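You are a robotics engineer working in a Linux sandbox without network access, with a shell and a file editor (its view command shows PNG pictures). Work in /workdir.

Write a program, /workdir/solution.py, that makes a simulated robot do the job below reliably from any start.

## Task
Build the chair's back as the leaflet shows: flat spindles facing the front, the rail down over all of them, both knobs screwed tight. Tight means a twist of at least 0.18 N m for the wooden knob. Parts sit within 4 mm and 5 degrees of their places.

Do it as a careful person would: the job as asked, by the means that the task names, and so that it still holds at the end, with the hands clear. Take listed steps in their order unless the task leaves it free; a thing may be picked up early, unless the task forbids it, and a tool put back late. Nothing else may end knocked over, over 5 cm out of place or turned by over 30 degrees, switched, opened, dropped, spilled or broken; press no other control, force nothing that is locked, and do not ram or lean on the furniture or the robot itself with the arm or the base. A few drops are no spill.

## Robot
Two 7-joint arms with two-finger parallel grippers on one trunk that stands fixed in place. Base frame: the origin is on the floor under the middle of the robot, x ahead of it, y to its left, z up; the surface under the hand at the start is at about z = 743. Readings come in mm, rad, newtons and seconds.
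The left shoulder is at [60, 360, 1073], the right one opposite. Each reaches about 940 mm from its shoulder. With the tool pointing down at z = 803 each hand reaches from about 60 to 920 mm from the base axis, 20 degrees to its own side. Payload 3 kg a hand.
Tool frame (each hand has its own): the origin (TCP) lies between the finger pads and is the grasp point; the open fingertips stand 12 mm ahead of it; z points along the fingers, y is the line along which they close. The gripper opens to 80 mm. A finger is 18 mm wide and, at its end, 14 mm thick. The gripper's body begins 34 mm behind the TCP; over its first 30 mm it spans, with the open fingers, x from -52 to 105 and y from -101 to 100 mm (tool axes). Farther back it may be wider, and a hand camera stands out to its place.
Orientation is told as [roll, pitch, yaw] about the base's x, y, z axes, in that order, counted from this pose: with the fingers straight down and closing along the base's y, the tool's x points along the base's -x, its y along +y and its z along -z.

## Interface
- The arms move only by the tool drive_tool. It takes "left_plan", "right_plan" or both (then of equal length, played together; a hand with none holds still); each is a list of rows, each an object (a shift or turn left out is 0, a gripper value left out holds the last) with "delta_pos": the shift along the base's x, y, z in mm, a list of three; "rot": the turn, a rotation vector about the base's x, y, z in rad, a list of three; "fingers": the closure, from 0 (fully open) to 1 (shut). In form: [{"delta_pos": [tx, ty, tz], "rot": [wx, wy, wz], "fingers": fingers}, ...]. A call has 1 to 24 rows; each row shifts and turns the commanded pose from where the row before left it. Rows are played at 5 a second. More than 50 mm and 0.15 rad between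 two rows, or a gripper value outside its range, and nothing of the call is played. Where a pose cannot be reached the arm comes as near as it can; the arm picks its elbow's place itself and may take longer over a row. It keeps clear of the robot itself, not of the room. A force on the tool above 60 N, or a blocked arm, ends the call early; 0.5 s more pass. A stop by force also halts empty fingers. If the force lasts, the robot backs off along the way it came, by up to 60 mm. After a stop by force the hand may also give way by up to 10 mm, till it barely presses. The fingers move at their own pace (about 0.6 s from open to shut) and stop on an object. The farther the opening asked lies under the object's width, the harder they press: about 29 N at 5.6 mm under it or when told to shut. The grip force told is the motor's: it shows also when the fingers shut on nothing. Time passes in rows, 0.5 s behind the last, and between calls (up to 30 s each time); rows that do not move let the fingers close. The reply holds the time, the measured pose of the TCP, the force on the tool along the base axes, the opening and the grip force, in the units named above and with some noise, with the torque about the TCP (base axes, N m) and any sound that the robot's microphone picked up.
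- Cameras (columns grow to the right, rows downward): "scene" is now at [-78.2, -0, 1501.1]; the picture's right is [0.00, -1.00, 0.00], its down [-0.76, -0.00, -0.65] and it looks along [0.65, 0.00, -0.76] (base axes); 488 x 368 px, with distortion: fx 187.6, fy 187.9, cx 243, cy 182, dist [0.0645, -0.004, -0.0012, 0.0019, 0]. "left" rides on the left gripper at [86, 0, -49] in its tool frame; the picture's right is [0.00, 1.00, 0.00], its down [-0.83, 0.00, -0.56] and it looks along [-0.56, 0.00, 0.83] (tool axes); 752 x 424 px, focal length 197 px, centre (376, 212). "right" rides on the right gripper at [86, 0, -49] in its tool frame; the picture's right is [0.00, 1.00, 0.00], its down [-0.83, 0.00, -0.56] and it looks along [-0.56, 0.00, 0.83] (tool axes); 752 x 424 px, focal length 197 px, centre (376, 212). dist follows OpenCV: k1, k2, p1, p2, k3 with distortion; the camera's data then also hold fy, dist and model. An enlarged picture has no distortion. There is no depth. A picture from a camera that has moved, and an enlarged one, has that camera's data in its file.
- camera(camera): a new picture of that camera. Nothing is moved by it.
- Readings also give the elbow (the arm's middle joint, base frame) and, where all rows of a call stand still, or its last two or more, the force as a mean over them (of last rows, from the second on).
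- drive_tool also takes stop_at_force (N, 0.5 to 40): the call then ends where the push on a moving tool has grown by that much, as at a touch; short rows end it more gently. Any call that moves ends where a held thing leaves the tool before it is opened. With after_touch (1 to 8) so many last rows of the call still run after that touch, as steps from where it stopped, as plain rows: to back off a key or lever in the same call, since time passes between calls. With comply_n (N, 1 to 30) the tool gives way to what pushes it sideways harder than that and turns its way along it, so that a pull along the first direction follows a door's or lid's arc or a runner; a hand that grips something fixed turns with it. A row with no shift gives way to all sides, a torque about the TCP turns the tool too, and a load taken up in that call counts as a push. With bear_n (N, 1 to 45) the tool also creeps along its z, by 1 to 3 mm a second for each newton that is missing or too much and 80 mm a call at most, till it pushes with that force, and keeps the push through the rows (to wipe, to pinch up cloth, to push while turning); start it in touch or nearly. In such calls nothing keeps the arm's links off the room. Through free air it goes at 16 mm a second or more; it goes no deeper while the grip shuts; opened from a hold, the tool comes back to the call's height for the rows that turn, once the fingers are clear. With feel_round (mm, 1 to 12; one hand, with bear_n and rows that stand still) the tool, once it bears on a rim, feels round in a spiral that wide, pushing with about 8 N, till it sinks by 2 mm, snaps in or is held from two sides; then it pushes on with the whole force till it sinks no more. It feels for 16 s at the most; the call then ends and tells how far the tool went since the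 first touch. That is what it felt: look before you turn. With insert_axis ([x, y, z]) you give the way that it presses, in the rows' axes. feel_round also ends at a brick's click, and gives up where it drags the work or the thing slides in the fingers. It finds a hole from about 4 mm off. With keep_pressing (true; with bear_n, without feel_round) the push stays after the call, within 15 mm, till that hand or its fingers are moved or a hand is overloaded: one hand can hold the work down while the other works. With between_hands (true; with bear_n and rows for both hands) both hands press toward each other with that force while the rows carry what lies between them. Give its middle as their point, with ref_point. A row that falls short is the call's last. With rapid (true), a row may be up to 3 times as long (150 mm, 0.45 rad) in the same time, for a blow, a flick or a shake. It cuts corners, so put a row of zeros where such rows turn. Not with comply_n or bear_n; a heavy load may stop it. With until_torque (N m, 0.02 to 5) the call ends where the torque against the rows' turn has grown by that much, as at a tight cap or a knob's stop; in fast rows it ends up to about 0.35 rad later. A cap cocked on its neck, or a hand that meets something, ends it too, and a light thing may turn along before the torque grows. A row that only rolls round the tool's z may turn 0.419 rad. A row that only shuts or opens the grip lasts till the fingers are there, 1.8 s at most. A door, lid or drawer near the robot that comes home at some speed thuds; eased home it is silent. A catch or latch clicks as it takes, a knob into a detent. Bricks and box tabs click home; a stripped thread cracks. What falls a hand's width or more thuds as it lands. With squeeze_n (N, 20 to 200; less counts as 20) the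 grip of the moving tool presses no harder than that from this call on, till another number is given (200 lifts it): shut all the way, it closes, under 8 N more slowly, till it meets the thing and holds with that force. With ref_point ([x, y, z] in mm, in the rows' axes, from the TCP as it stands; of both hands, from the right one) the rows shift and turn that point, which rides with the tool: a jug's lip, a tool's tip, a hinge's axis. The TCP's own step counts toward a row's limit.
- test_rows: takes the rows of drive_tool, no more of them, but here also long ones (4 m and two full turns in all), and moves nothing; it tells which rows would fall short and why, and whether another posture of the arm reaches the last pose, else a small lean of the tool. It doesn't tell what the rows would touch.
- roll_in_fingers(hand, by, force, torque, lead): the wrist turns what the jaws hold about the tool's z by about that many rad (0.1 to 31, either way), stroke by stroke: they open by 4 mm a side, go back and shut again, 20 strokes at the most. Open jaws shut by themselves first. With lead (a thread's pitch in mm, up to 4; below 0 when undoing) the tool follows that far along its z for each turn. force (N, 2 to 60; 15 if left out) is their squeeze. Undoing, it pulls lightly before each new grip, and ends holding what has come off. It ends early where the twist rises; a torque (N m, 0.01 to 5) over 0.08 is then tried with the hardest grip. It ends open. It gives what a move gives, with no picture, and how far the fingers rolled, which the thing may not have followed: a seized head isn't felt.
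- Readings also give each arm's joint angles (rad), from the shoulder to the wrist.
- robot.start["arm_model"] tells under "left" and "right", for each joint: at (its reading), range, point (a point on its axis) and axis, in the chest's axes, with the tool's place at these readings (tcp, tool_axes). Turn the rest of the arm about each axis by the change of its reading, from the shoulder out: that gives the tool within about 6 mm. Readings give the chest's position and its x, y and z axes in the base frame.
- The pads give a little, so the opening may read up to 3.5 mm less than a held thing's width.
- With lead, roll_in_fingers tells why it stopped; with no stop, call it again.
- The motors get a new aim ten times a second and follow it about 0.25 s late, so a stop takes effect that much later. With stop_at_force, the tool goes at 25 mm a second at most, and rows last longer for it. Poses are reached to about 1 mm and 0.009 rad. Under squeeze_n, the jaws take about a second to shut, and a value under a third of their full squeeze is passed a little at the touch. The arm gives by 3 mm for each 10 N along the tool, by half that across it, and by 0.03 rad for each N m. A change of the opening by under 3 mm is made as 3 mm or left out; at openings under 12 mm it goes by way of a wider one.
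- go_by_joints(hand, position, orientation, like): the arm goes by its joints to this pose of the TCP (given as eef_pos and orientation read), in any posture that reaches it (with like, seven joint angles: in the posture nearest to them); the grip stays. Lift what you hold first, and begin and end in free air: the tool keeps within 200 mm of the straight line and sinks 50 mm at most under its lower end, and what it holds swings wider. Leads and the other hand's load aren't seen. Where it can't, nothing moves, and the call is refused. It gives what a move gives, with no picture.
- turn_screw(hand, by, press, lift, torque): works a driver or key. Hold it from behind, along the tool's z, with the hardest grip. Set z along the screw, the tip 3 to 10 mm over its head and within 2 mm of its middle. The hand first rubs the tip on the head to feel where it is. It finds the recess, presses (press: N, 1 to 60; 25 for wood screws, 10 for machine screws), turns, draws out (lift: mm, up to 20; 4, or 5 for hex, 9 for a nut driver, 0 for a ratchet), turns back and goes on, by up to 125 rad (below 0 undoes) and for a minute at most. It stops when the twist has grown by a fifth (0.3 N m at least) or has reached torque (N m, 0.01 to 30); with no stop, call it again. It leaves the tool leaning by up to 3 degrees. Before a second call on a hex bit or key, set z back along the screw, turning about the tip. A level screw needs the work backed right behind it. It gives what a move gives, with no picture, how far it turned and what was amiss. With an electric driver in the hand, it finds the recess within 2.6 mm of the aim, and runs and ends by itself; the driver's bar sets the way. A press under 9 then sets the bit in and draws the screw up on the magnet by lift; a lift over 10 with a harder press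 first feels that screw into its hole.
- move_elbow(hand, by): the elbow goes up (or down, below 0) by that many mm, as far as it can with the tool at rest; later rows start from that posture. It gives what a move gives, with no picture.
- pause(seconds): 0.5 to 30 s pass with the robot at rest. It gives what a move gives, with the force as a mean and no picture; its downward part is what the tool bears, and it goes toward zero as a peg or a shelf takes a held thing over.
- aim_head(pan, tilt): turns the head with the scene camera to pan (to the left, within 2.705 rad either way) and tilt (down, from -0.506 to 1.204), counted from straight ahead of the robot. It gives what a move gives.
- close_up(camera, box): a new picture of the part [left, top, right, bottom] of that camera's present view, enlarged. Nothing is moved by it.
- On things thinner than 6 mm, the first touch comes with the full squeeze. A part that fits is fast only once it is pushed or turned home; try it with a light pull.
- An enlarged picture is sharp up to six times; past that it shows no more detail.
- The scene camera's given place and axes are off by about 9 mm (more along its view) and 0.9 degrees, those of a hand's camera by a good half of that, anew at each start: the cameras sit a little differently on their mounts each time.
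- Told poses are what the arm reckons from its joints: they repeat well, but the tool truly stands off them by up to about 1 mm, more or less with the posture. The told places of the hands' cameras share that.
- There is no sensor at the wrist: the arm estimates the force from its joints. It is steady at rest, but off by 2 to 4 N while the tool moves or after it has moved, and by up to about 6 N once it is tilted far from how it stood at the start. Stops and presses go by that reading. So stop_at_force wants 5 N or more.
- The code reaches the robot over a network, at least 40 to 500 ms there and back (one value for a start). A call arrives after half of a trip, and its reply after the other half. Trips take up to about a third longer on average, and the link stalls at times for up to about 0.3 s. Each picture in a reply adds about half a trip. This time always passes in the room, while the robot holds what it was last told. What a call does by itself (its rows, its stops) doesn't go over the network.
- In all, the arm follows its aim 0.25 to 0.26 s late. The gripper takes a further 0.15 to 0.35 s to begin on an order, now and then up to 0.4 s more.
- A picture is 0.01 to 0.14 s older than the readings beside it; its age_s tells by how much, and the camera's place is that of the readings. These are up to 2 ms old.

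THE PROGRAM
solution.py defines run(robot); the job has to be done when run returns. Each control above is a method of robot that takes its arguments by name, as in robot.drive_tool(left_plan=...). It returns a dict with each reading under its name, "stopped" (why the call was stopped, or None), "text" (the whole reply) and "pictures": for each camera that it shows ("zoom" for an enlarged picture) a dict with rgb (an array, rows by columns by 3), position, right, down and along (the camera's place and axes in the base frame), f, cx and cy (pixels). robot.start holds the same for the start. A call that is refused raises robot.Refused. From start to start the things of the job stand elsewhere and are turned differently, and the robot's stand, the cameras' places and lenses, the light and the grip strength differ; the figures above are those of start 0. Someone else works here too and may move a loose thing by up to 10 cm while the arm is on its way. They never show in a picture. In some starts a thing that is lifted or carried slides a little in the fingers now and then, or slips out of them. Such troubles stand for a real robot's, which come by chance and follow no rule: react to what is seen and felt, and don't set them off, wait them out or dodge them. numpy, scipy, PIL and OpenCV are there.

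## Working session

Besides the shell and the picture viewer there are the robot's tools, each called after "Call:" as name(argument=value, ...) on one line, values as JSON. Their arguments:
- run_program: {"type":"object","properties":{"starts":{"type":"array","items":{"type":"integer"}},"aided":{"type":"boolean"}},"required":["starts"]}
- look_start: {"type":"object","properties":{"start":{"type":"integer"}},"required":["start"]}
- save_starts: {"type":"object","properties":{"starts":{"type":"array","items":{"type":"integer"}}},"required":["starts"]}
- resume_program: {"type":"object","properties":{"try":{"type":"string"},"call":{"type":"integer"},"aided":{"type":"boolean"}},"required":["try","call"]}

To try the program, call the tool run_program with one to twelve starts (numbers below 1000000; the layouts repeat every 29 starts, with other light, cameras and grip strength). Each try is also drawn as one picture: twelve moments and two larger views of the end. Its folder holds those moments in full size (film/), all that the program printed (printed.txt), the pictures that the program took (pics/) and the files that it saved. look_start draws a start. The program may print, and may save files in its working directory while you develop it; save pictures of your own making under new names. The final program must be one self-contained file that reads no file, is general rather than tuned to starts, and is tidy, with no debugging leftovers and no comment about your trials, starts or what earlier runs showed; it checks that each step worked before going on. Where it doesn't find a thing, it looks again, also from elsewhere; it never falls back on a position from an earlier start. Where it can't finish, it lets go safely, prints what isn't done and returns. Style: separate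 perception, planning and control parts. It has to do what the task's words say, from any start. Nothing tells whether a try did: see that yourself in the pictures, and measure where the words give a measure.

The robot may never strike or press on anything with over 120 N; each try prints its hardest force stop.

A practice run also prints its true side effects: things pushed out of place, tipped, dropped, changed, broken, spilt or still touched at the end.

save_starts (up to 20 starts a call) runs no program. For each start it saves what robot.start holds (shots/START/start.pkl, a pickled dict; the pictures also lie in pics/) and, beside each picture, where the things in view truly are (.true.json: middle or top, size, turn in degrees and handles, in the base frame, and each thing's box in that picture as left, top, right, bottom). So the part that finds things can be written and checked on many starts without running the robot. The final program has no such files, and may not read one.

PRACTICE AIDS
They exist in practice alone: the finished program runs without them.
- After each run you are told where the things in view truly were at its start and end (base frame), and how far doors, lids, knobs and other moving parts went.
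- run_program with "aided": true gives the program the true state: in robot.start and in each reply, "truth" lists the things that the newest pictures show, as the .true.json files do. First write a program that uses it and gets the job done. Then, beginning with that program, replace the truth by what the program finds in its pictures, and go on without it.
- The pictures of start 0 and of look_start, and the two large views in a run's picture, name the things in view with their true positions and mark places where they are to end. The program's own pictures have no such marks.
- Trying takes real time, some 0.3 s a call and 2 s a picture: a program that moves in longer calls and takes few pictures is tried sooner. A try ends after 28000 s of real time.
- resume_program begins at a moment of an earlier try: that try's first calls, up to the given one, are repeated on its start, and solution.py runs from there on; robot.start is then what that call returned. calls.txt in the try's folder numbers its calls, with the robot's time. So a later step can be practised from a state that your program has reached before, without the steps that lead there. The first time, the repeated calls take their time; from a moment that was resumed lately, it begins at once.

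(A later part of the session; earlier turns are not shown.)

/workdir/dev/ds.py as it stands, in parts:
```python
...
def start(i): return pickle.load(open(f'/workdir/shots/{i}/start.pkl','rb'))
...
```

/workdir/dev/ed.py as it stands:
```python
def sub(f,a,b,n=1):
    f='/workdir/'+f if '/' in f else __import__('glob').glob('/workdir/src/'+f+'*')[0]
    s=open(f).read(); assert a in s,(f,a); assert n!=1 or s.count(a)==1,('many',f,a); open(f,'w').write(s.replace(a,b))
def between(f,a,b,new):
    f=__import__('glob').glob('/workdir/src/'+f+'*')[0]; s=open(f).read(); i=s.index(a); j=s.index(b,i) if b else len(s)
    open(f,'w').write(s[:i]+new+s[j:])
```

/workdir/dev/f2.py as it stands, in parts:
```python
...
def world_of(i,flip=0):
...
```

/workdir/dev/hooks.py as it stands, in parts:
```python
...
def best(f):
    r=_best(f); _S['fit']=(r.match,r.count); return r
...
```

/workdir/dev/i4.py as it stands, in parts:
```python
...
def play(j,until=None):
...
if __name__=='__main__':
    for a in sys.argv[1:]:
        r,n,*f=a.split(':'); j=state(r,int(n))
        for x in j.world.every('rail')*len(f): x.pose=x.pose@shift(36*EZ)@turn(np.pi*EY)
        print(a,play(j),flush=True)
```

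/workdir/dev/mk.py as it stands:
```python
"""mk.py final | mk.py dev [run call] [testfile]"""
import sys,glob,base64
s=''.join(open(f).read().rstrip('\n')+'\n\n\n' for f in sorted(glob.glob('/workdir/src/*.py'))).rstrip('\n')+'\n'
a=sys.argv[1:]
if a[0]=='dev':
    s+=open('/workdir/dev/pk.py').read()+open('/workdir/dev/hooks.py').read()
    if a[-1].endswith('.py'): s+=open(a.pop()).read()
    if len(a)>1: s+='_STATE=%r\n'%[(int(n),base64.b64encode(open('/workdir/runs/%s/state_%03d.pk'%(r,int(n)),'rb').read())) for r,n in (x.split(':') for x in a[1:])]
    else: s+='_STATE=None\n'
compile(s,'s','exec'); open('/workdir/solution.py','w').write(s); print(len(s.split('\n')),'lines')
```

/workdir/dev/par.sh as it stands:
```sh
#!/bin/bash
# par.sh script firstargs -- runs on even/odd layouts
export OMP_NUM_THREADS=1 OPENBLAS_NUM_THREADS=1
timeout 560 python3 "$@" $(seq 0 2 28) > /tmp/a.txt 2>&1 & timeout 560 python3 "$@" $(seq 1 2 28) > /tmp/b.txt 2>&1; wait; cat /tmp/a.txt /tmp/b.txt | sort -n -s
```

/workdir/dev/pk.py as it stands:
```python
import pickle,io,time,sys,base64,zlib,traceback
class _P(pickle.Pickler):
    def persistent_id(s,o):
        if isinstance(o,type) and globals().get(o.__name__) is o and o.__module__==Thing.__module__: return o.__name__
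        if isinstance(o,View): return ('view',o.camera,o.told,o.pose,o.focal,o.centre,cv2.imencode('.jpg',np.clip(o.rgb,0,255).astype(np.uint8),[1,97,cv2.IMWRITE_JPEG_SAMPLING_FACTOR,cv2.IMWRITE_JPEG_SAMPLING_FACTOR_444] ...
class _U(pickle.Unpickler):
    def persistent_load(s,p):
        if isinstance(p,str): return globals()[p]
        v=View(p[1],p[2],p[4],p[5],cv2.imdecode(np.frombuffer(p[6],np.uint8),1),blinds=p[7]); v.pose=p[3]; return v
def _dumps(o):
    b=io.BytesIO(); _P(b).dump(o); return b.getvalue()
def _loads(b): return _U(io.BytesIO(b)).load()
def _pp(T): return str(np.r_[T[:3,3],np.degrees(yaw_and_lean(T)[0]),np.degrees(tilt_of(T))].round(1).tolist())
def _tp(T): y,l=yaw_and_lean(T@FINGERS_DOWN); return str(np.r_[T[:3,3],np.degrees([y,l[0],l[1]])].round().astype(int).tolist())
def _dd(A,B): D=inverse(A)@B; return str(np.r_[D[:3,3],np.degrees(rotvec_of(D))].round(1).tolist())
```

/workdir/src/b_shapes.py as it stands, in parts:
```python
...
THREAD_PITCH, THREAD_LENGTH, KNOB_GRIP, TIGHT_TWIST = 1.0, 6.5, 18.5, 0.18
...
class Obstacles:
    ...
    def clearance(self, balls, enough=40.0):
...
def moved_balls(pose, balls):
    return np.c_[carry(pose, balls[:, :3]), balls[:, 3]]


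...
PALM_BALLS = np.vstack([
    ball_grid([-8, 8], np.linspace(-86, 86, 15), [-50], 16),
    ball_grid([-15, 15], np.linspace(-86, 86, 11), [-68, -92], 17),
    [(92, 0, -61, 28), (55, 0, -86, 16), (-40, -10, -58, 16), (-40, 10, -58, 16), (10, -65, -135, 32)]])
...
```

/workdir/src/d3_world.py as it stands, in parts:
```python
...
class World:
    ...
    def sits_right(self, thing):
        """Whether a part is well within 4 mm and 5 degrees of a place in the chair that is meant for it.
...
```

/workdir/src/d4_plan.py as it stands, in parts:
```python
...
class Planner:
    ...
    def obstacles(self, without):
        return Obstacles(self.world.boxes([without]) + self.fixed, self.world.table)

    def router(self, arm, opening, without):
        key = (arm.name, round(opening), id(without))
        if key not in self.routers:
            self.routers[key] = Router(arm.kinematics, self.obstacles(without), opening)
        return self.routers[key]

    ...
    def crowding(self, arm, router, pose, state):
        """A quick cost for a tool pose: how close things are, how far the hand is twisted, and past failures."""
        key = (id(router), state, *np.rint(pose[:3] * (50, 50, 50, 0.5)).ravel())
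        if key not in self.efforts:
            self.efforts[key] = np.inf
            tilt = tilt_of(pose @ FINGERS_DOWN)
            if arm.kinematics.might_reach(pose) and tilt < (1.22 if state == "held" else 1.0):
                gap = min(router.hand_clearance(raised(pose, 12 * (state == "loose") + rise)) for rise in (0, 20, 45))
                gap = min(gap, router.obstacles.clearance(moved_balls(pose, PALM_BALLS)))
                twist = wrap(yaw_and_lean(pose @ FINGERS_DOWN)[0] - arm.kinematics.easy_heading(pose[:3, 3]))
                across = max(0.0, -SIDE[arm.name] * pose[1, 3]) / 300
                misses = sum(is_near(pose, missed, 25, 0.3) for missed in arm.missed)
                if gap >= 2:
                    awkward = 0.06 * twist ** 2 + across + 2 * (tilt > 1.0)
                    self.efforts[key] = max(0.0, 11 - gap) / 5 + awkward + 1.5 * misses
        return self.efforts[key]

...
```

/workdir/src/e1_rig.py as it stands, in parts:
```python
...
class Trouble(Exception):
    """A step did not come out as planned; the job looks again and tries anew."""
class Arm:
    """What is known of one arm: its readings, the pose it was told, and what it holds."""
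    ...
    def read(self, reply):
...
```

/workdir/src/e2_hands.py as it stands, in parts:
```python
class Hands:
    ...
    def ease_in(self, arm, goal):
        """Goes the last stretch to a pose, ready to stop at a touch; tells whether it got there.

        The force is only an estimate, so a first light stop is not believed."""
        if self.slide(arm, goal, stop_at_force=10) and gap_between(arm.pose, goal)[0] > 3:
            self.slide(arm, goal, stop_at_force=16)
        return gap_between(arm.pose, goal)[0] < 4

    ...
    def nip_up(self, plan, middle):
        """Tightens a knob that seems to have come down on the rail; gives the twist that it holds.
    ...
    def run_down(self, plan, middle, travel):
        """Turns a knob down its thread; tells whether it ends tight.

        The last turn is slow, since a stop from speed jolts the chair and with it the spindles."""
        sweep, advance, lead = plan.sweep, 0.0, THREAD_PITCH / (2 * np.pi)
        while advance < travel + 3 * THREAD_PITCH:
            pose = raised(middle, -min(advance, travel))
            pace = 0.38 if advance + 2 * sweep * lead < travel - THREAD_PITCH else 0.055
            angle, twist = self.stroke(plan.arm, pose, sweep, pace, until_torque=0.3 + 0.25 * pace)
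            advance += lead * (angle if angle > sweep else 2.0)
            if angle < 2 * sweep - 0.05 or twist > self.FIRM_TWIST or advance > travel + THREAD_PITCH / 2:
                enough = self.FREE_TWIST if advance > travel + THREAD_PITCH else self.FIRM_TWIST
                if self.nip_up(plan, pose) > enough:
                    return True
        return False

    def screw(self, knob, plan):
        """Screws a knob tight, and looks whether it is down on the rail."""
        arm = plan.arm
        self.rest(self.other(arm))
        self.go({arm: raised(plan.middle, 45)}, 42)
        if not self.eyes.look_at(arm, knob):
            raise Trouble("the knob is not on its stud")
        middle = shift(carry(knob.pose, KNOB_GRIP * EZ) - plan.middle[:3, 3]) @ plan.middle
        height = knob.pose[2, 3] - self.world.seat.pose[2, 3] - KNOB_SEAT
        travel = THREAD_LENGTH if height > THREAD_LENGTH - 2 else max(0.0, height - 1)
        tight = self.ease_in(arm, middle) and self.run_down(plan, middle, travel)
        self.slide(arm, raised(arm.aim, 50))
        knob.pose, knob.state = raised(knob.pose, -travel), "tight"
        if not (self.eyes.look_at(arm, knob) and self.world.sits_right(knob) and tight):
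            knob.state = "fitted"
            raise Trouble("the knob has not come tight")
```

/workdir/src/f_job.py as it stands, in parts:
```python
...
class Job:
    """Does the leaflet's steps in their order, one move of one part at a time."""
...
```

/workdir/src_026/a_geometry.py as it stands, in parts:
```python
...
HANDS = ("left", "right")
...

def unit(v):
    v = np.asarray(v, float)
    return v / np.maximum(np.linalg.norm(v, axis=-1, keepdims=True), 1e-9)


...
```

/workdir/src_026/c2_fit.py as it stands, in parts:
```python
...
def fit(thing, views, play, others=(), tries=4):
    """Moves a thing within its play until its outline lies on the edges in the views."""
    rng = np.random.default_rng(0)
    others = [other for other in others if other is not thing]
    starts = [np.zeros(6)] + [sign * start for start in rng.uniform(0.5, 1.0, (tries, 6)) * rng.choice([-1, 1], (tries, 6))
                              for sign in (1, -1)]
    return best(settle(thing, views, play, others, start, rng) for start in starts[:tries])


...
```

View /workdir/view/a.png

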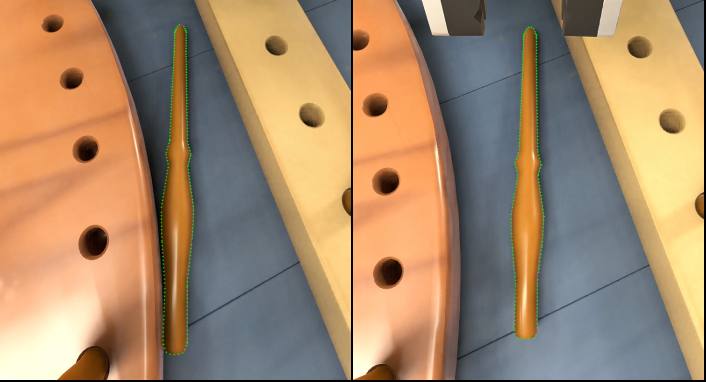

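```bash
cd /workdir && cat > /tmp/e.py <<'EOF'
exec(open('/workdir/dev/ed.py').read())
sub('d4','''                gap = min(gap, router.obstacles.clearance(moved_balls(pose, PALM_BALLS)))
''','''                behind_the_tips = router.body[router.body[:, 2] < -8]
                gap = min(gap, router.obstacles.clearance(moved_balls(pose, behind_the_tips)))
''')
sub('dev/i4.py','''    for a in sys.argv[1:]:
''','''    for a in sys.argv[1:]:
        if ':' not in a:
            i=int(a); j=Job.__new__(Job); j.world=world_of(i,int(os.environ.get('FLIP',0))); j.arms={h:Arm(h,start(i)) for h in HANDS}; j.flats_checked=True
            L=play(j).split('|'); import re
            print(i,L[0],*[x for x in L[1:] if not re.fullmatch(r'(fl|ro)b\\d[LR] fs\\d|(kn@18|ra@0)[LR] fs\\d',re.sub(r' ?\\(.*?\\)','',x).strip())],flush=True); continue
''')
EOF
python3 /tmp/e.py; dev/par.sh dev/i4.py | sed -E 's/ ?\([^)]*\)//g; s/  +/; /g'
```

```text
0 OK 11s; kn@18Lp3 fs0p3
1 OK 13s; flb6Rp3 fs1p3; rob1Rp3 fs2p3; rob0Rp3 fs0p3; ra@0L ls; ra@0Rp2 fs0p2; kn@18L ls 
2 OK 22s; fl@48Rp2 h fs5; rob3Rp3 fs6p3; rob2Rp3 fs0p3; rob1Rp5 fs2p5; rob0Lp6 fs4p6 
3 OK 19s; fl@48R h fs5; ra@0L CLOSE11 fs0; kn@18Lp3 fs0p3
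4 OK 15s; fl@48Rp3 h fs1; rob1Rp3 fs2p3; kn@18Lp3 fs1p3
5 OK 12s; fl@48R h fs1; rob0Rp3 fs6p3; kn@18Lp5 fs1p5
6 OK 16s; fl@47R h fs1; kn@18Lp3 fs0p3
7 OK 22s; flb4Rp3 fs3p3; fl@47Rp5 h fs1p3; rob2Rp3 fs4p3; rob1Rp3 fs2p3; rob0Lp3 fs0p3; kn@18Lp5 fs1p5
8 OK 11s; fl@47R h fs1; kn@18Rp3 fs1p3
9 OK 52s; flb4R fs5 DRAG; fl@20Lp2 CLOSE14 NORIGHT1.7 h fs1 
10 OK 10s; fl@77Rp3 h fs3; kn@18Lp3 fs0p3
11 OK 12s; fl@48Rp2 h fs1; rob0Rp3 fs0p3 
12 OK 16s; fl@19Rp3 h fs5; rob2Rp3 fs0p3; rob0Lp3 fs6p3; ra@0Lp2 fs0p2; kn@18Lp3 fs0p3
13 OK 16s; fl@47Rp3 h fs3; kn@18Rp3 fs1p3
14 OK 11s; fl@47Rp2 h fs1; rob0Rp3 fs0p3 
15 OK 7s; rob0Rp3 fs0p3; ra@0Rp2 fs0p2; kn@18Rp5 fs1p6
16 OK 8s; flb5Rp3 fs5p3; rob0Rp3 fs6p3; kn@18Lp5 fs1p5
17 OK 11s; fl@63Rp3 h fs1 
18 OK 12s; fl@47R h fs1; rob1Rp3 fs2p3; rob0Rp3 fs0p3 
19 OK 21s DRAG; rob0Rp3 fs0p3; ra@0Lp5 fs0p5; kn@18L ls; kn@18Rp5 fs0p5
20 OK 10s; rob1Rp3 fs2p3; rob0Rp5 fs4p5; kn@18Lp3 fs0p3
21 OK 8s; rob0Rp3 fs0p3; kn@18Lp5 fs0p5
22 OK 17s; fl@62Rp3 h fs1; rob0Rp3 fs6p3; kn@18Lp3 fs1p3
23 OK 15s; fl@48Rp3 NORIGHT1.7 h fs5; rob0Rp3 fs6p3; kn@18Lp3 fs0p3
24 OK 22s; fl@48Rp3 h fs5p3; rob3Rp3 fs6p3; rob2Rp3 fs4p3; rob1Rp5 fs2p5; rob0Lp6 sb3p6; rob3Rp3 fs0p3; kn@18Rp5 fs0p5
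25 OK 8s; rob0Rp3 fs0p3; kn@18Lp3 fs0p3
26 OK 14s; fl@48Rp3 h fs5; rob1Rp3 fs2p3; rob0Rp6 fs0p6; ra@0Lp2 fs0p2; kn@18Rp3 fs0p3
27 OK 8s; rob0Rp3 fs0p3; kn@18Rp5 fs0p5
28 OK 13s; fl@78Rp2 h fs3; flb4Rp3 fs1p3; kn@18Lp5 fs1p5
```

```bash
cd /workdir && awk 'length>120{print FILENAME":"FNR": "$0}' src/*.py; python3 dev/mk.py final; cat > dev/unused.py <<'EOF'
import ast,re,collections
s=open('/workdir/solution.py').read(); t=ast.parse(s)
names=collections.Counter(re.findall(r'[A-Za-z_]\w*',s))
for n in ast.walk(t):
    if isinstance(n,(ast.FunctionDef,ast.ClassDef)) and names[n.name]<2: print('unused def',n.name)
    if isinstance(n,ast.Name) and isinstance(n.ctx,ast.Store) and names[n.id]<2: print('unused name',n.id)
    if isinstance(n,ast.alias) and names[n.asname or n.name]<2: print('unused import',n.name)
    if isinstance(n,ast.FunctionDef):
        loads={x.id for x in ast.walk(n) if isinstance(x,ast.Name) and isinstance(x.ctx,ast.Load)}
        for a in [x.arg for x in n.args.args]+[x.id for x in ast.walk(n) if isinstance(x,ast.Name) and isinstance(x.ctx,ast.Store)]:
            if a not in loads and a!='_': print('unused local',n.name,a)
attrs=collections.Counter(x.attr for x in ast.walk(t) if isinstance(x,ast.Attribute) and isinstance(x.ctx,ast.Load))
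ld=collections.Counter(x.id for x in ast.walk(t) if isinstance(x,ast.Name) and isinstance(x.ctx,ast.Load))
for n in ast.walk(t):
    if isinstance(n,ast.FunctionDef) and not attrs[n.name] and not ld[n.name] and n.name not in('run','__init__'): print('never called',n.name)
EOF
python3 dev/unused.py
```

```text
src/c2_fit.py:160:     starts = [np.zeros(6)] + [sign * start for start in rng.uniform(0.5, 1.0, (tries, 6)) * rng.choice([-1, 1], (tries, 6))
2478 lines
unused def skew
unused def run
never called skew
```

```bash
cd /workdir && cat > /tmp/e.py <<'EOF'
exec(open('/workdir/dev/ed.py').read())
between('a_','def skew','def unit','')
between('c2','    starts = [np.zeros(6)]','    return best(settle','''    corners_of_play = rng.uniform(0.5, 1.0, (tries, 6)) * rng.choice([-1, 1], (tries, 6))
    starts = [np.zeros(6)] + [sign * start for start in corners_of_play for sign in (1, -1)]
''')
sub('e2','''"""Turns a knob down its thread; tells whether it ends tight.''','''"""Turns a knob down its thread; gives the twist that it holds, or 0 if it has not come to a stop.''')
sub('e2','''                enough = self.FREE_TWIST if advance > travel + THREAD_PITCH else self.FIRM_TWIST
                if self.nip_up(plan, pose) > enough:
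                    return True
        return False
''','''                twist = self.nip_up(plan, pose)
                if twist > (self.FREE_TWIST if advance > travel + THREAD_PITCH else self.FIRM_TWIST):
                    return twist
        return 0.0
''')
sub('e2','''        tight = self.ease_in(arm, middle) and self.run_down(plan, middle, travel)
''','''        twist = self.run_down(plan, middle, travel) if self.ease_in(arm, middle) else 0.0
''')
sub('e2','''self.world.sits_right(knob) and tight):
            knob.state = "fitted"
            raise Trouble("the knob has not come tight")
''','''self.world.sits_right(knob) and twist):
            knob.state = "fitted"
            raise Trouble("the knob has not come tight")
        print(f"A knob is down on the rail and holds a twist of about {twist:.2f} N m.")
''')
EOF
python3 /tmp/e.py; python3 dev/mk.py dev; rm -rf src_026; cp -r src src_030
```

```text
2594 lines
```

Call:
run_program(starts=[291,292,293,295,297,299,302,305,309,313,314,316])

```text
start 291: the program ran to its end; ended at 749 s after 480 calls; force stops 0; side effects: none; picture: runs/030_start291/film.png
truly, at the start (base frame, mm): chair seat middle [617.0, -65.0, 859.0], turned -95.0 degrees; round spindle middle [547.0, -385.0, 847.0], turned -83.0 degrees; flat spindle middle [738.0, -362.0, 847.0], turned -107.0 degrees; round spindle middle [595.0, -379.0, 847.0], turned -83.0 degrees; flat spindle middle [786.0, -357.0, 847.0], turned -83.0 degrees; round spindle middle [643.0, -374.0, 847.0], turned -83.0 degrees; flat spindle middle [833.0, -351.0, 847.0], turned -59.0 degrees; round spindle middle [690.0, -368.0, 847.0], turned -83.0 degrees; top rail middle [642.0, 241.0, 761.0], turned -1.0 degrees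; wooden knob middle [569.0, 361.0, 757.0], turned -80.0 degrees; wooden knob middle [702.0, 333.0, 757.0], turned -90.0 degrees; leaflet middle [971.0, 281.0, 875.0], turned -87.0 degrees
truly, at the end (base frame, mm): chair seat middle [617.0, -63.0, 859.0], turned -95.0 degrees; round spindle middle [755.0, 57.0, 847.0], turned -80.0 degrees; flat spindle middle [766.0, -76.0, 847.0], turned -95.0 degrees; round spindle middle [768.0, -32.0, 847.0], turned -80.0 degrees; flat spindle middle [748.0, -163.0, 847.0], turned -95.0 degrees; round spindle middle [760.0, -120.0, 847.0], turned -80.0 degrees; flat spindle middle [764.0, 12.0, 847.0], turned -96.0 degrees; round spindle middle [732.0, -206.0, 847.0], turned -80.0 degrees; top rail middle [739.0, -74.0, 946.0], turned -95.0 degrees; wooden knob middle [709.0, -250.0, 978.0], turned 102.0 degrees; wooden knob middle [741.0, 105.0, 978.0], turned -110.0 degrees
A knob is down on the rail and holds a twist of about 0.31 N m.
A knob is down on the rail and holds a twist of about 0.38 N m.
The chair's back is built.

start 292: the program ran to its end; ended at 694 s after 439 calls; force stops 0; side effects: none; picture: runs/030_start292/film.png
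truly, at the start (base frame, mm): chair seat middle [425.0, -68.0, 849.0], turned -4.0 degrees; round spindle middle [252.0, -364.0, 837.0], turned -91.0 degrees; flat spindle middle [444.0, -367.0, 837.0], turned -115.0 degrees; round spindle middle [300.0, -365.0, 837.0], turned -91.0 degrees; flat spindle middle [492.0, -367.0, 837.0], turned -91.0 degrees; round spindle middle [348.0, -365.0, 837.0], turned -91.0 degrees; flat spindle middle [579.0, -437.0, 738.0], turned -92.0 degrees; round spindle middle [396.0, -366.0, 837.0], turned -91.0 degrees; top rail middle [418.0, 201.0, 750.0], turned -3.0 degrees; wooden knob middle [331.0, 290.0, 746.0], turned 40.0 degrees; wooden knob middle [504.0, 350.0, 746.0], turned -85.0 degrees; spindle block middle [396.0, -366.0, 750.0], turned -1.0 degrees
truly, at the end (base frame, mm): chair seat middle [425.0, -67.0, 849.0], turned -5.0 degrees; round spindle middle [481.0, 77.0, 837.0], turned -125.0 degrees; flat spindle middle [437.0, 83.0, 837.0], turned -5.0 degrees; round spindle middle [393.0, 84.0, 837.0], turned -80.0 degrees; flat spindle middle [349.0, 80.0, 837.0], turned -5.0 degrees; round spindle middle [304.0, 71.0, 837.0], turned -35.0 degrees; flat spindle middle [524.0, 66.0, 837.0], turned 176.0 degrees; round spindle middle [567.0, 49.0, 837.0], turned -35.0 degrees; top rail middle [435.0, 56.0, 935.0], turned -5.0 degrees; wooden knob middle [256.0, 57.0, 967.0], turned 18.0 degrees; wooden knob middle [611.0, 27.0, 967.0], turned -111.0 degrees
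A knob is down on the rail and holds a twist of about 0.41 N m.
A knob is down on the rail and holds a twist of about 0.33 N m.
The chair's back is built.

start 293: the program ran to its end; ended at 788 s after 461 calls; force stops 0; side effects: none; picture: runs/030_start293/film.png
truly, at the start (base frame, mm): chair seat middle [476.0, 17.0, 859.0], turned 6.0 degrees; round spindle middle [332.0, -255.0, 847.0], turned -83.0 degrees; flat spindle middle [523.0, -232.0, 847.0], turned -107.0 degrees; round spindle middle [380.0, -249.0, 847.0], turned -83.0 degrees; flat spindle middle [571.0, -227.0, 847.0], turned -83.0 degrees; round spindle middle [428.0, -244.0, 847.0], turned -83.0 degrees; flat spindle middle [784.0, -240.0, 749.0], turned -177.0 degrees; round spindle middle [475.0, -238.0, 847.0], turned -83.0 degrees; top rail middle [479.0, 282.0, 761.0], turned -2.0 degrees; wooden knob middle [372.0, 407.0, 757.0], turned 14.0 degrees; wooden knob middle [514.0, 372.0, 757.0], turned -88.0 degrees; spindle block middle [475.0, -238.0, 760.0], turned 7.0 degrees; leaflet middle [800.0, 414.0, 876.0], turned -88.0 degrees
truly, at the end (base frame, mm): chair seat middle [475.0, 17.0, 859.0], turned 6.0 degrees; round spindle middle [592.0, 158.0, 847.0], turned -113.0 degrees; flat spindle middle [459.0, 166.0, 847.0], turned 7.0 degrees; round spindle middle [503.0, 169.0, 847.0], turned -69.0 degrees; flat spindle middle [372.0, 147.0, 847.0], turned 6.0 degrees; round spindle middle [330.0, 129.0, 847.0], turned -84.0 degrees; flat spindle middle [547.0, 166.0, 847.0], turned -174.0 degrees; round spindle middle [415.0, 159.0, 847.0], turned -84.0 degrees; top rail middle [462.0, 139.0, 946.0], turned 6.0 degrees; wooden knob middle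 [286.0, 106.0, 978.0], turned -49.0 degrees; wooden knob middle [640.0, 145.0, 978.0], turned -123.0 degrees
A knob is down on the rail and holds a twist of about 0.32 N m.
A knob is down on the rail and holds a twist of about 0.41 N m.
The chair's back is built.

start 295: the program ran to its end; ended at 1086 s after 677 calls; force stops 0; side effects: none; picture: runs/030_start295/film.png
truly, at the start (base frame, mm): chair seat middle [620.0, -131.0, 861.0], turned -7.0 degrees; round spindle middle [364.0, -377.0, 849.0], turned -92.0 degrees; flat spindle middle [556.0, -382.0, 849.0], turned -116.0 degrees; round spindle middle [412.0, -378.0, 849.0], turned -92.0 degrees; flat spindle middle [604.0, -384.0, 849.0], turned -92.0 degrees; round spindle middle [460.0, -379.0, 849.0], turned -92.0 degrees; flat spindle middle [755.0, -482.0, 750.0], turned -174.0 degrees; round spindle middle [508.0, -381.0, 849.0], turned -92.0 degrees; top rail middle [609.0, 130.0, 762.0], turned -7.0 degrees; wooden knob middle [458.0, 273.0, 758.0], turned 139.0 degrees; wooden knob middle [727.0, 241.0, 758.0], turned -161.0 degrees; spindle block middle [508.0, -381.0, 762.0], turned -2.0 degrees
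truly, at the end (base frame, mm): chair seat middle [622.0, -131.0, 861.0], turned -8.0 degrees; round spindle middle [771.0, -23.0, 849.0], turned 21.0 degrees; flat spindle middle [644.0, 18.0, 849.0], turned -7.0 degrees; round spindle middle [600.0, 21.0, 849.0], turned -98.0 degrees; flat spindle middle [730.0, -5.0, 849.0], turned -7.0 degrees; round spindle middle [510.0, 14.0, 849.0], turned -83.0 degrees; flat spindle middle [555.0, 20.0, 849.0], turned 171.0 degrees; round spindle middle [687.0, 9.0, 849.0], turned -98.0 degrees; top rail middle [640.0, -9.0, 947.0], turned -8.0 degrees; wooden knob middle [462.0, 2.0, 979.0], turned 115.0 degrees; wooden knob middle [814.0, -48.0, 979.0], turned 75.0 degrees
A knob is down on the rail and holds a twist of about 0.37 N m.
A knob is down on the rail and holds a twist of about 0.19 N m.
The chair's back is built.

start 297: the program ran to its end; ended at 1092 s after 546 calls; force stops 0; side effects: none; picture: runs/030_start297/film.png
truly, at the start (base frame, mm): chair seat middle [602.0, 31.0, 851.0], turned -83.0 degrees; round spindle middle [452.0, -336.0, 839.0], turned -76.0 degrees; flat spindle middle [638.0, -288.0, 839.0], turned -100.0 degrees; round spindle middle [499.0, -324.0, 839.0], turned -76.0 degrees; flat spindle middle [685.0, -276.0, 839.0], turned -76.0 degrees; round spindle middle [545.0, -312.0, 839.0], turned -76.0 degrees; flat spindle middle [703.0, -337.0, 741.0], turned 118.0 degrees; round spindle middle [592.0, -300.0, 839.0], turned -76.0 degrees; top rail middle [566.0, 323.0, 753.0], turned 2.0 degrees; wooden knob middle [419.0, 410.0, 749.0], turned 124.0 degrees; wooden knob middle [552.0, 466.0, 749.0], turned -98.0 degrees; spindle block middle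 [592.0, -300.0, 752.0], turned 14.0 degrees
truly, at the end (base frame, mm): chair seat middle [602.0, 32.0, 851.0], turned -83.0 degrees; round spindle middle [712.0, 179.0, 839.0], turned 22.0 degrees; flat spindle middle [751.0, 51.0, 839.0], turned -82.0 degrees; round spindle middle [743.0, 94.0, 839.0], turned -68.0 degrees; flat spindle middle [752.0, -38.0, 839.0], turned -82.0 degrees; round spindle middle [754.0, 7.0, 839.0], turned -67.0 degrees; flat spindle middle [730.0, 137.0, 839.0], turned -83.0 degrees; round spindle middle [745.0, -83.0, 839.0], turned -53.0 degrees; top rail middle [724.0, 48.0, 938.0], turned -83.0 degrees; wooden knob middle [733.0, -131.0, 970.0], turned -36.0 degrees; wooden knob middle [688.0, 222.0, 970.0], turned -133.0 degrees
Looking again: the round spindle has slipped out of the right hand.
A knob is down on the rail and holds a twist of about 0.40 N m.
A knob is down on the rail and holds a twist of about 0.52 N m.
The chair's back is built.

start 299: the program ran to its end; ended at 1322 s after 792 calls; force stops 0; side effects: none; picture: runs/030_start299/film.png
truly, at the start (base frame, mm): chair seat middle [527.0, 176.0, 850.0], turned -179.0 degrees; round spindle middle [310.0, -63.0, 838.0], turned -101.0 degrees; flat spindle middle [498.0, -101.0, 838.0], turned -125.0 degrees; round spindle middle [357.0, -73.0, 838.0], turned -101.0 degrees; flat spindle middle [545.0, -110.0, 838.0], turned -101.0 degrees; round spindle middle [404.0, -82.0, 838.0], turned -101.0 degrees; flat spindle middle [838.0, 30.0, 739.0], turned 44.0 degrees; round spindle middle [451.0, -91.0, 838.0], turned -101.0 degrees; top rail middle [528.0, 511.0, 751.0], turned 170.0 degrees; wooden knob middle [542.0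, 660.0, 747.0], turned -93.0 degrees; wooden knob middle [514.0, 611.0, 747.0], turned -96.0 degrees; spindle block middle [451.0, -91.0, 751.0], turned -11.0 degrees
truly, at the end (base frame, mm): chair seat middle [496.0, 158.0, 850.0], turned 172.0 degrees; round spindle middle [347.0, 50.0, 838.0], turned -98.0 degrees; flat spindle middle [388.0, 32.0, 838.0], turned -8.0 degrees; round spindle middle [608.0, 13.0, 838.0], turned -68.0 degrees; flat spindle middle [474.0, 9.0, 838.0], turned 171.0 degrees; round spindle middle [431.0, 18.0, 838.0], turned -83.0 degrees; flat spindle middle [563.0, 6.0, 838.0], turned -7.0 degrees; round spindle middle [518.0, 5.0, 838.0], turned -114.0 degrees; top rail middle [478.0, 36.0, 936.0], turned 172.0 degrees; wooden knob middle [656.0, 24.0, 968.0], turned -132.0 degrees; wooden knob middle [304.0, 75.0, 968.0], turned -119.0 degrees
Looking again: the flat spindle has slipped out of the left hand.
Looking again: the top rail has slipped out of the left hand.
A knob is down on the rail and holds a twist of about 0.39 N m.
A knob is down on the rail and holds a twist of about 0.31 N m.
The chair's back is built.

start 302: the program ran to its end; ended at 869 s after 482 calls; force stops 0; side effects: none; picture: runs/030_start302/film.png
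truly, at the start (base frame, mm): chair seat middle [448.0, -39.0, 858.0], turned 90.0 degrees; round spindle middle [283.0, -321.0, 846.0], turned -86.0 degrees; flat spindle middle [474.0, -308.0, 846.0], turned -110.0 degrees; round spindle middle [331.0, -317.0, 846.0], turned -86.0 degrees; flat spindle middle [522.0, -305.0, 846.0], turned -86.0 degrees; round spindle middle [379.0, -314.0, 846.0], turned -86.0 degrees; flat spindle middle [634.0, -304.0, 747.0], turned 171.0 degrees; round spindle middle [427.0, -311.0, 846.0], turned -86.0 degrees; top rail middle [430.0, 237.0, 759.0], turned 2.0 degrees; wooden knob middle [374.0, 369.0, 755.0], turned -90.0 degrees; wooden knob middle [491.0, 413.0, 755.0], turned -25.0 degrees; spindle block middle [427.0, -311.0, 759.0], turned 4.0 degrees; leaflet middle [793.0, 367.0, 874.0], turned -89.0 degrees
truly, at the end (base frame, mm): chair seat middle [447.0, -39.0, 858.0], turned 90.0 degrees; round spindle middle [320.0, 94.0, 846.0], turned -15.0 degrees; flat spindle middle [296.0, -38.0, 846.0], turned -90.0 degrees; round spindle middle [299.0, 6.0, 846.0], turned -76.0 degrees; flat spindle middle [306.0, -126.0, 846.0], turned -90.0 degrees; round spindle middle [319.0, -170.0, 846.0], turned -75.0 degrees; flat spindle middle [307.0, 50.0, 846.0], turned -90.0 degrees; round spindle middle [299.0, -82.0, 846.0], turned -75.0 degrees; top rail middle [324.0, -38.0, 944.0], turned 90.0 degrees; wooden knob middle [337.0, -216.0, 976.0], turned -151.0 degrees; wooden knob middle [338.0, 140.0, 976.0], turned -66.0 degrees
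A knob is down on the rail and holds a twist of about 0.43 N m.
A knob is down on the rail and holds a twist of about 0.32 N m.
The chair's back is built.

start 305: the program ran to its end; ended at 680 s after 425 calls; force stops 0; side effects: none; picture: runs/030_start305/film.png
truly, at the start (base frame, mm): chair seat middle [604.0, -90.0, 861.0], turned -93.0 degrees; round spindle middle [435.0, -398.0, 849.0], turned -110.0 degrees; flat spindle middle [615.0, -465.0, 849.0], turned -134.0 degrees; round spindle middle [480.0, -415.0, 849.0], turned -110.0 degrees; flat spindle middle [660.0, -481.0, 849.0], turned -110.0 degrees; round spindle middle [525.0, -431.0, 849.0], turned -110.0 degrees; flat spindle middle [705.0, -498.0, 849.0], turned -86.0 degrees; round spindle middle [570.0, -448.0, 849.0], turned -110.0 degrees; top rail middle [613.0, 191.0, 763.0], turned -6.0 degrees; wooden knob middle [564.0, 310.0, 759.0], turned -69.0 degrees; wooden knob middle [663.0, 275.0, 759.0], turned 61.0 degrees; spindle block middle [570.0, -448.0, 762.0], turned -20.0 degrees
truly, at the end (base frame, mm): chair seat middle [602.0, -88.0, 861.0], turned -94.0 degrees; round spindle middle [738.0, 36.0, 849.0], turned -106.0 degrees; flat spindle middle [748.0, -9.0, 849.0], turned -93.0 degrees; round spindle middle [753.0, -54.0, 849.0], turned -92.0 degrees; flat spindle middle [737.0, -185.0, 849.0], turned -92.0 degrees; round spindle middle [747.0, -141.0, 849.0], turned -92.0 degrees; flat spindle middle [752.0, -97.0, 849.0], turned -92.0 degrees; round spindle middle [721.0, -228.0, 849.0], turned -107.0 degrees; top rail middle [726.0, -96.0, 948.0], turned -94.0 degrees; wooden knob middle [700.0, -273.0, 981.0], turned 0.0 degrees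; wooden knob middle [723.0, 83.0, 980.0], turned 34.0 degrees
A knob is down on the rail and holds a twist of about 0.45 N m.
A knob is down on the rail and holds a twist of about 1.07 N m.
The chair's back is built.

start 309: the program ran to its end; ended at 984 s after 573 calls; force stops 0; side effects: none; picture: runs/030_start309/film.png
truly, at the start (base frame, mm): chair seat middle [754.0, -23.0, 865.0], turned 176.0 degrees; round spindle middle [368.0, -252.0, 852.0], turned -98.0 degrees; flat spindle middle [558.0, -279.0, 852.0], turned -122.0 degrees; round spindle middle [415.0, -259.0, 852.0], turned -98.0 degrees; flat spindle middle [605.0, -286.0, 852.0], turned -98.0 degrees; round spindle middle [463.0, -266.0, 852.0], turned -98.0 degrees; flat spindle middle [653.0, -293.0, 852.0], turned -74.0 degrees; round spindle middle [510.0, -273.0, 852.0], turned -98.0 degrees; top rail middle [572.0, 253.0, 766.0], turned -4.0 degrees; wooden knob middle [529.0, 431.0, 762.0], turned 100.0 degrees; wooden knob middle [653.0, 374.0, 762.0], turned -82.0 degrees; spindle block middle [510.0, -273.0, 765.0], turned -8.0 degrees; leaflet middle [931.0, 383.0, 881.0], turned -96.0 degrees
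truly, at the end (base frame, mm): chair seat middle [718.0, -32.0, 865.0], turned 173.0 degrees; round spindle middle [833.0, -175.0, 852.0], turned 173.0 degrees; flat spindle middle [787.0, -182.0, 852.0], turned 172.0 degrees; round spindle middle [743.0, -184.0, 852.0], turned -112.0 degrees; flat spindle middle [613.0, -160.0, 852.0], turned 173.0 degrees; round spindle middle [571.0, -142.0, 853.0], turned -127.0 degrees; flat spindle middle [699.0, -181.0, 852.0], turned -7.0 degrees; round spindle middle [656.0, -173.0, 853.0], turned -112.0 degrees; top rail middle [703.0, -154.0, 951.0], turned 173.0 degrees; wooden knob middle [881.0, -163.0, 983.0], turned 123.0 degrees; wooden knob middle [528.0, -117.0, 983.0], turned -133.0 degrees
A knob is down on the rail and holds a twist of about 0.45 N m.
A knob is down on the rail and holds a twist of about 0.35 N m.
The chair's back is built.

start 313: the program ran to its end; ended at 777 s after 440 calls; force stops 0; side effects: none; picture: runs/030_start313/film.png
truly, at the start (base frame, mm): chair seat middle [534.0, -135.0, 864.0], turned 93.0 degrees; round spindle middle [376.0, -432.0, 852.0], turned -94.0 degrees; flat spindle middle [568.0, -447.0, 852.0], turned -118.0 degrees; round spindle middle [424.0, -436.0, 852.0], turned -94.0 degrees; flat spindle middle [616.0, -451.0, 852.0], turned -94.0 degrees; round spindle middle [472.0, -440.0, 852.0], turned -94.0 degrees; flat spindle middle [855.0, -314.0, 753.0], turned 23.0 degrees; round spindle middle [520.0, -444.0, 852.0], turned -94.0 degrees; top rail middle [592.0, 157.0, 765.0], turned -2.0 degrees; wooden knob middle [409.0, 260.0, 761.0], turned -115.0 degrees; wooden knob middle [613.0, 240.0, 761.0], turned -87.0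 degrees; spindle block middle [520.0, -444.0, 765.0], turned -4.0 degrees
truly, at the end (base frame, mm): chair seat middle [534.0, -136.0, 864.0], turned 93.0 degrees; round spindle middle [399.0, -11.0, 852.0], turned -87.0 degrees; flat spindle middle [399.0, -231.0, 852.0], turned -87.0 degrees; round spindle middle [414.0, -274.0, 852.0], turned -72.0 degrees; flat spindle middle [384.0, -144.0, 852.0], turned -86.0 degrees; round spindle middle [389.0, -188.0, 852.0], turned -72.0 degrees; flat spindle middle [389.0, -56.0, 852.0], turned -87.0 degrees; round spindle middle [384.0, -100.0, 852.0], turned -72.0 degrees; top rail middle [411.0, -143.0, 950.0], turned 93.0 degrees; wooden knob middle [415.0, 36.0, 982.0], turned -157.0 degrees; wooden knob middle [435.0, -320.0, 982.0], turned -119.0 degrees
A knob is down on the rail and holds a twist of about 0.42 N m.
A knob is down on the rail and holds a twist of about 0.49 N m.
The chair's back is built.

start 314: the program ran to its end; ended at 955 s after 569 calls; force stops 0; side effects: none; picture: runs/030_start314/film.png
truly, at the start (base frame, mm): chair seat middle [623.0, -184.0, 854.0], turned 176.0 degrees; round spindle middle [239.0, -398.0, 842.0], turned -99.0 degrees; flat spindle middle [429.0, -427.0, 842.0], turned -123.0 degrees; round spindle middle [287.0, -405.0, 842.0], turned -99.0 degrees; flat spindle middle [476.0, -434.0, 842.0], turned -99.0 degrees; round spindle middle [334.0, -412.0, 842.0], turned -99.0 degrees; flat spindle middle [584.0, -478.0, 743.0], turned -51.0 degrees; round spindle middle [382.0, -420.0, 842.0], turned -99.0 degrees; top rail middle [462.0, 119.0, 755.0], turned -10.0 degrees; wooden knob middle [450.0, 262.0, 751.0], turned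 -119.0 degrees; wooden knob middle [639.0, 263.0, 751.0], turned -120.0 degrees; spindle block middle [382.0, -420.0, 755.0], turned -9.0 degrees
truly, at the end (base frame, mm): chair seat middle [622.0, -184.0, 854.0], turned 176.0 degrees; round spindle middle [745.0, -320.0, 842.0], turned -81.0 degrees; flat spindle middle [612.0, -334.0, 842.0], turned -175.0 degrees; round spindle middle [657.0, -335.0, 842.0], turned -103.0 degrees; flat spindle middle [525.0, -319.0, 842.0], turned 178.0 degrees; round spindle middle [568.0, -329.0, 842.0], turned -75.0 degrees; flat spindle middle [701.0, -330.0, 842.0], turned 4.0 degrees; round spindle middle [482.0, -303.0, 842.0], turned -108.0 degrees; top rail middle [614.0, -308.0, 940.0], turned 176.0 degrees; wooden knob middle [437.0, -282.0, 972.0], turned -156.0 degrees; wooden knob middle [793.0, -305.0, 972.0], turned 98.0 degrees
Looking again: the top rail has slipped out of the right hand.
Looking again: the top rail has slipped out of the right hand.
A knob is down on the rail and holds a twist of about 0.31 N m.
A knob is down on the rail and holds a twist of about 0.31 N m.
The chair's back is built.

start 316: the program ran to its end; ended at 716 s after 440 calls; force stops 0; side effects: none; picture: runs/030_start316/film.png
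truly, at the start (base frame, mm): chair seat middle [597.0, -72.0, 855.0], turned 174.0 degrees; round spindle middle [328.0, -322.0, 843.0], turned -88.0 degrees; flat spindle middle [520.0, -314.0, 843.0], turned -112.0 degrees; round spindle middle [376.0, -320.0, 843.0], turned -88.0 degrees; flat spindle middle [568.0, -312.0, 843.0], turned -88.0 degrees; round spindle middle [424.0, -318.0, 843.0], turned -88.0 degrees; flat spindle middle [711.0, -391.0, 744.0], turned 90.0 degrees; round spindle middle [472.0, -316.0, 843.0], turned -88.0 degrees; top rail middle [573.0, 224.0, 756.0], turned -13.0 degrees; wooden knob middle [439.0, 375.0, 752.0], turned -177.0 degrees; wooden knob middle [496.0, 333.0, 752.0], turned -68.0 degrees; spindle block middle [472.0, -316.0, 756.0], turned 2.0 degrees; leaflet middle [923.0, 327.0, 871.0], turned -96.0 degrees
truly, at the end (base frame, mm): chair seat middle [596.0, -73.0, 855.0], turned 173.0 degrees; round spindle middle [713.0, -214.0, 843.0], turned 172.0 degrees; flat spindle middle [667.0, -222.0, 843.0], turned 173.0 degrees; round spindle middle [623.0, -224.0, 843.0], turned -97.0 degrees; flat spindle middle [579.0, -222.0, 843.0], turned -7.0 degrees; round spindle middle [450.0, -184.0, 843.0], turned -111.0 degrees; flat spindle middle [493.0, -202.0, 843.0], turned 174.0 degrees; round spindle middle [536.0, -214.0, 843.0], turned -97.0 degrees; top rail middle [582.0, -195.0, 941.0], turned 173.0 degrees; wooden knob middle [760.0, -201.0, 973.0], turned 156.0 degrees; wooden knob middle [407.0, -161.0, 973.0], turned -107.0 degrees
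A knob is down on the rail and holds a twist of about 0.32 N m.
A knob is down on the rail and holds a twist of about 0.31 N m.
The chair's back is built.
```

```bash
cd /workdir && ls runs | tail -15 && cat dev/tr.sh dev/lg.sh && dev/tr.sh 030_start314 | head -120
```

```text
027_start20
028_start19
029_start27
030_start291
030_start292
030_start293
030_start295
030_start297
030_start299
030_start302
030_start305
030_start309
030_start313
030_start314
030_start316
#!/bin/bash
# the story of the troubles
awk -v a=${2:-0} -v b=${3:-9999} '$1<a||$1>b{next} /FORCED|TROUBLE|DRAG|go failed|force on the tool (was|exce)|CLEAR/{print} /TAKE/&&/loose/{print} / stock /{s=$1" "$6$7" "$(NF-1); getline; gsub(/(se|bl|kn|ra)\[[^]]*\] ?/,""); $1="";$2=""; if(s!~/\[\]/||$0~/\[/) print s,$0}' /workdir/runs/$1/log.txt | sed -E 's/ +/ /g; s/, /,/g; s/[a-z]+_[0-9]+_([0-9]+).pk/#\1/; s/^([0-9]+) [0-9]+s/\1/; s/ None None//; s/TROUBLE/!/; s/ spindle//' | cut -c1-130 | awk '{k=$0; sub(/^[0-9]+/,"",k); gsub(/#[0-9]+/,"",k); if(!(k in s)) print; s[k]=1}'
#!/bin/bash
# lg.sh run from to [grep -v pattern]
d=$(ls -d /workdir/runs/$1 /workdir/runs/*_start$1 2>/dev/null | tail -1)
awk -v a=${2:-0} -v b=${3:-9999} '$1>=a && $1<=b' $d/log.txt | grep -Ev "${4:-zzz}" | sed -E 's/(left|right) joints allow[^]]*]//; s/ +/ /g; s/, /,/g; s/[a-z]+_[0-9]+_([0-9]+).pk/#\1/; s/^([0-9]+) [0-9]+s/\1/' | cut -c1-190
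43 ['flat','flat',#2 fl[657.9,-419.3,744.9,-51.6,90.0]
52 ['flat','flat',#3 fl[657.6,-418.8,745.4,-51.4,90.0]
62 []sel #4 fl[657.7,-418.6,745.2,-51.5,90.0]
97 TAKE right flat loose [526,-523,750,39,0,0] at 168 w 9.0
115 TAKE left flat loose seat None [544,-31,784,-123,0,0] at 48 w 11.6
243 TAKE right rail loose [467,145,761,170,0,0] at 23 w 26.0
252 go failed right [615,-334,1029,-3,0,0] at [468,146,832,170,0,0] [0.86,0.63,0.04,1.82,-0.03,0.7,-2.05]
252 ! the top rail has slipped out of the right hand
284 TAKE right rail loose [462,112,761,-14,0,0] at 23 w 26.0
293 go failed right [614,-334,1029,177,0,0] at [535,-67,931,78,0,0] [0.26,0.22,0.29,2.18,-0.09,0.74,-0.76]
325 TAKE right rail loose [524,-43,795,66,0,17] at 23 w 26.0
364 TAKE right knob loose [450,261,757,90,0,0] at 18 w 30.0
458 TAKE right knob loose [639,262,757,-135,0,32] at 19 w 30.0
```

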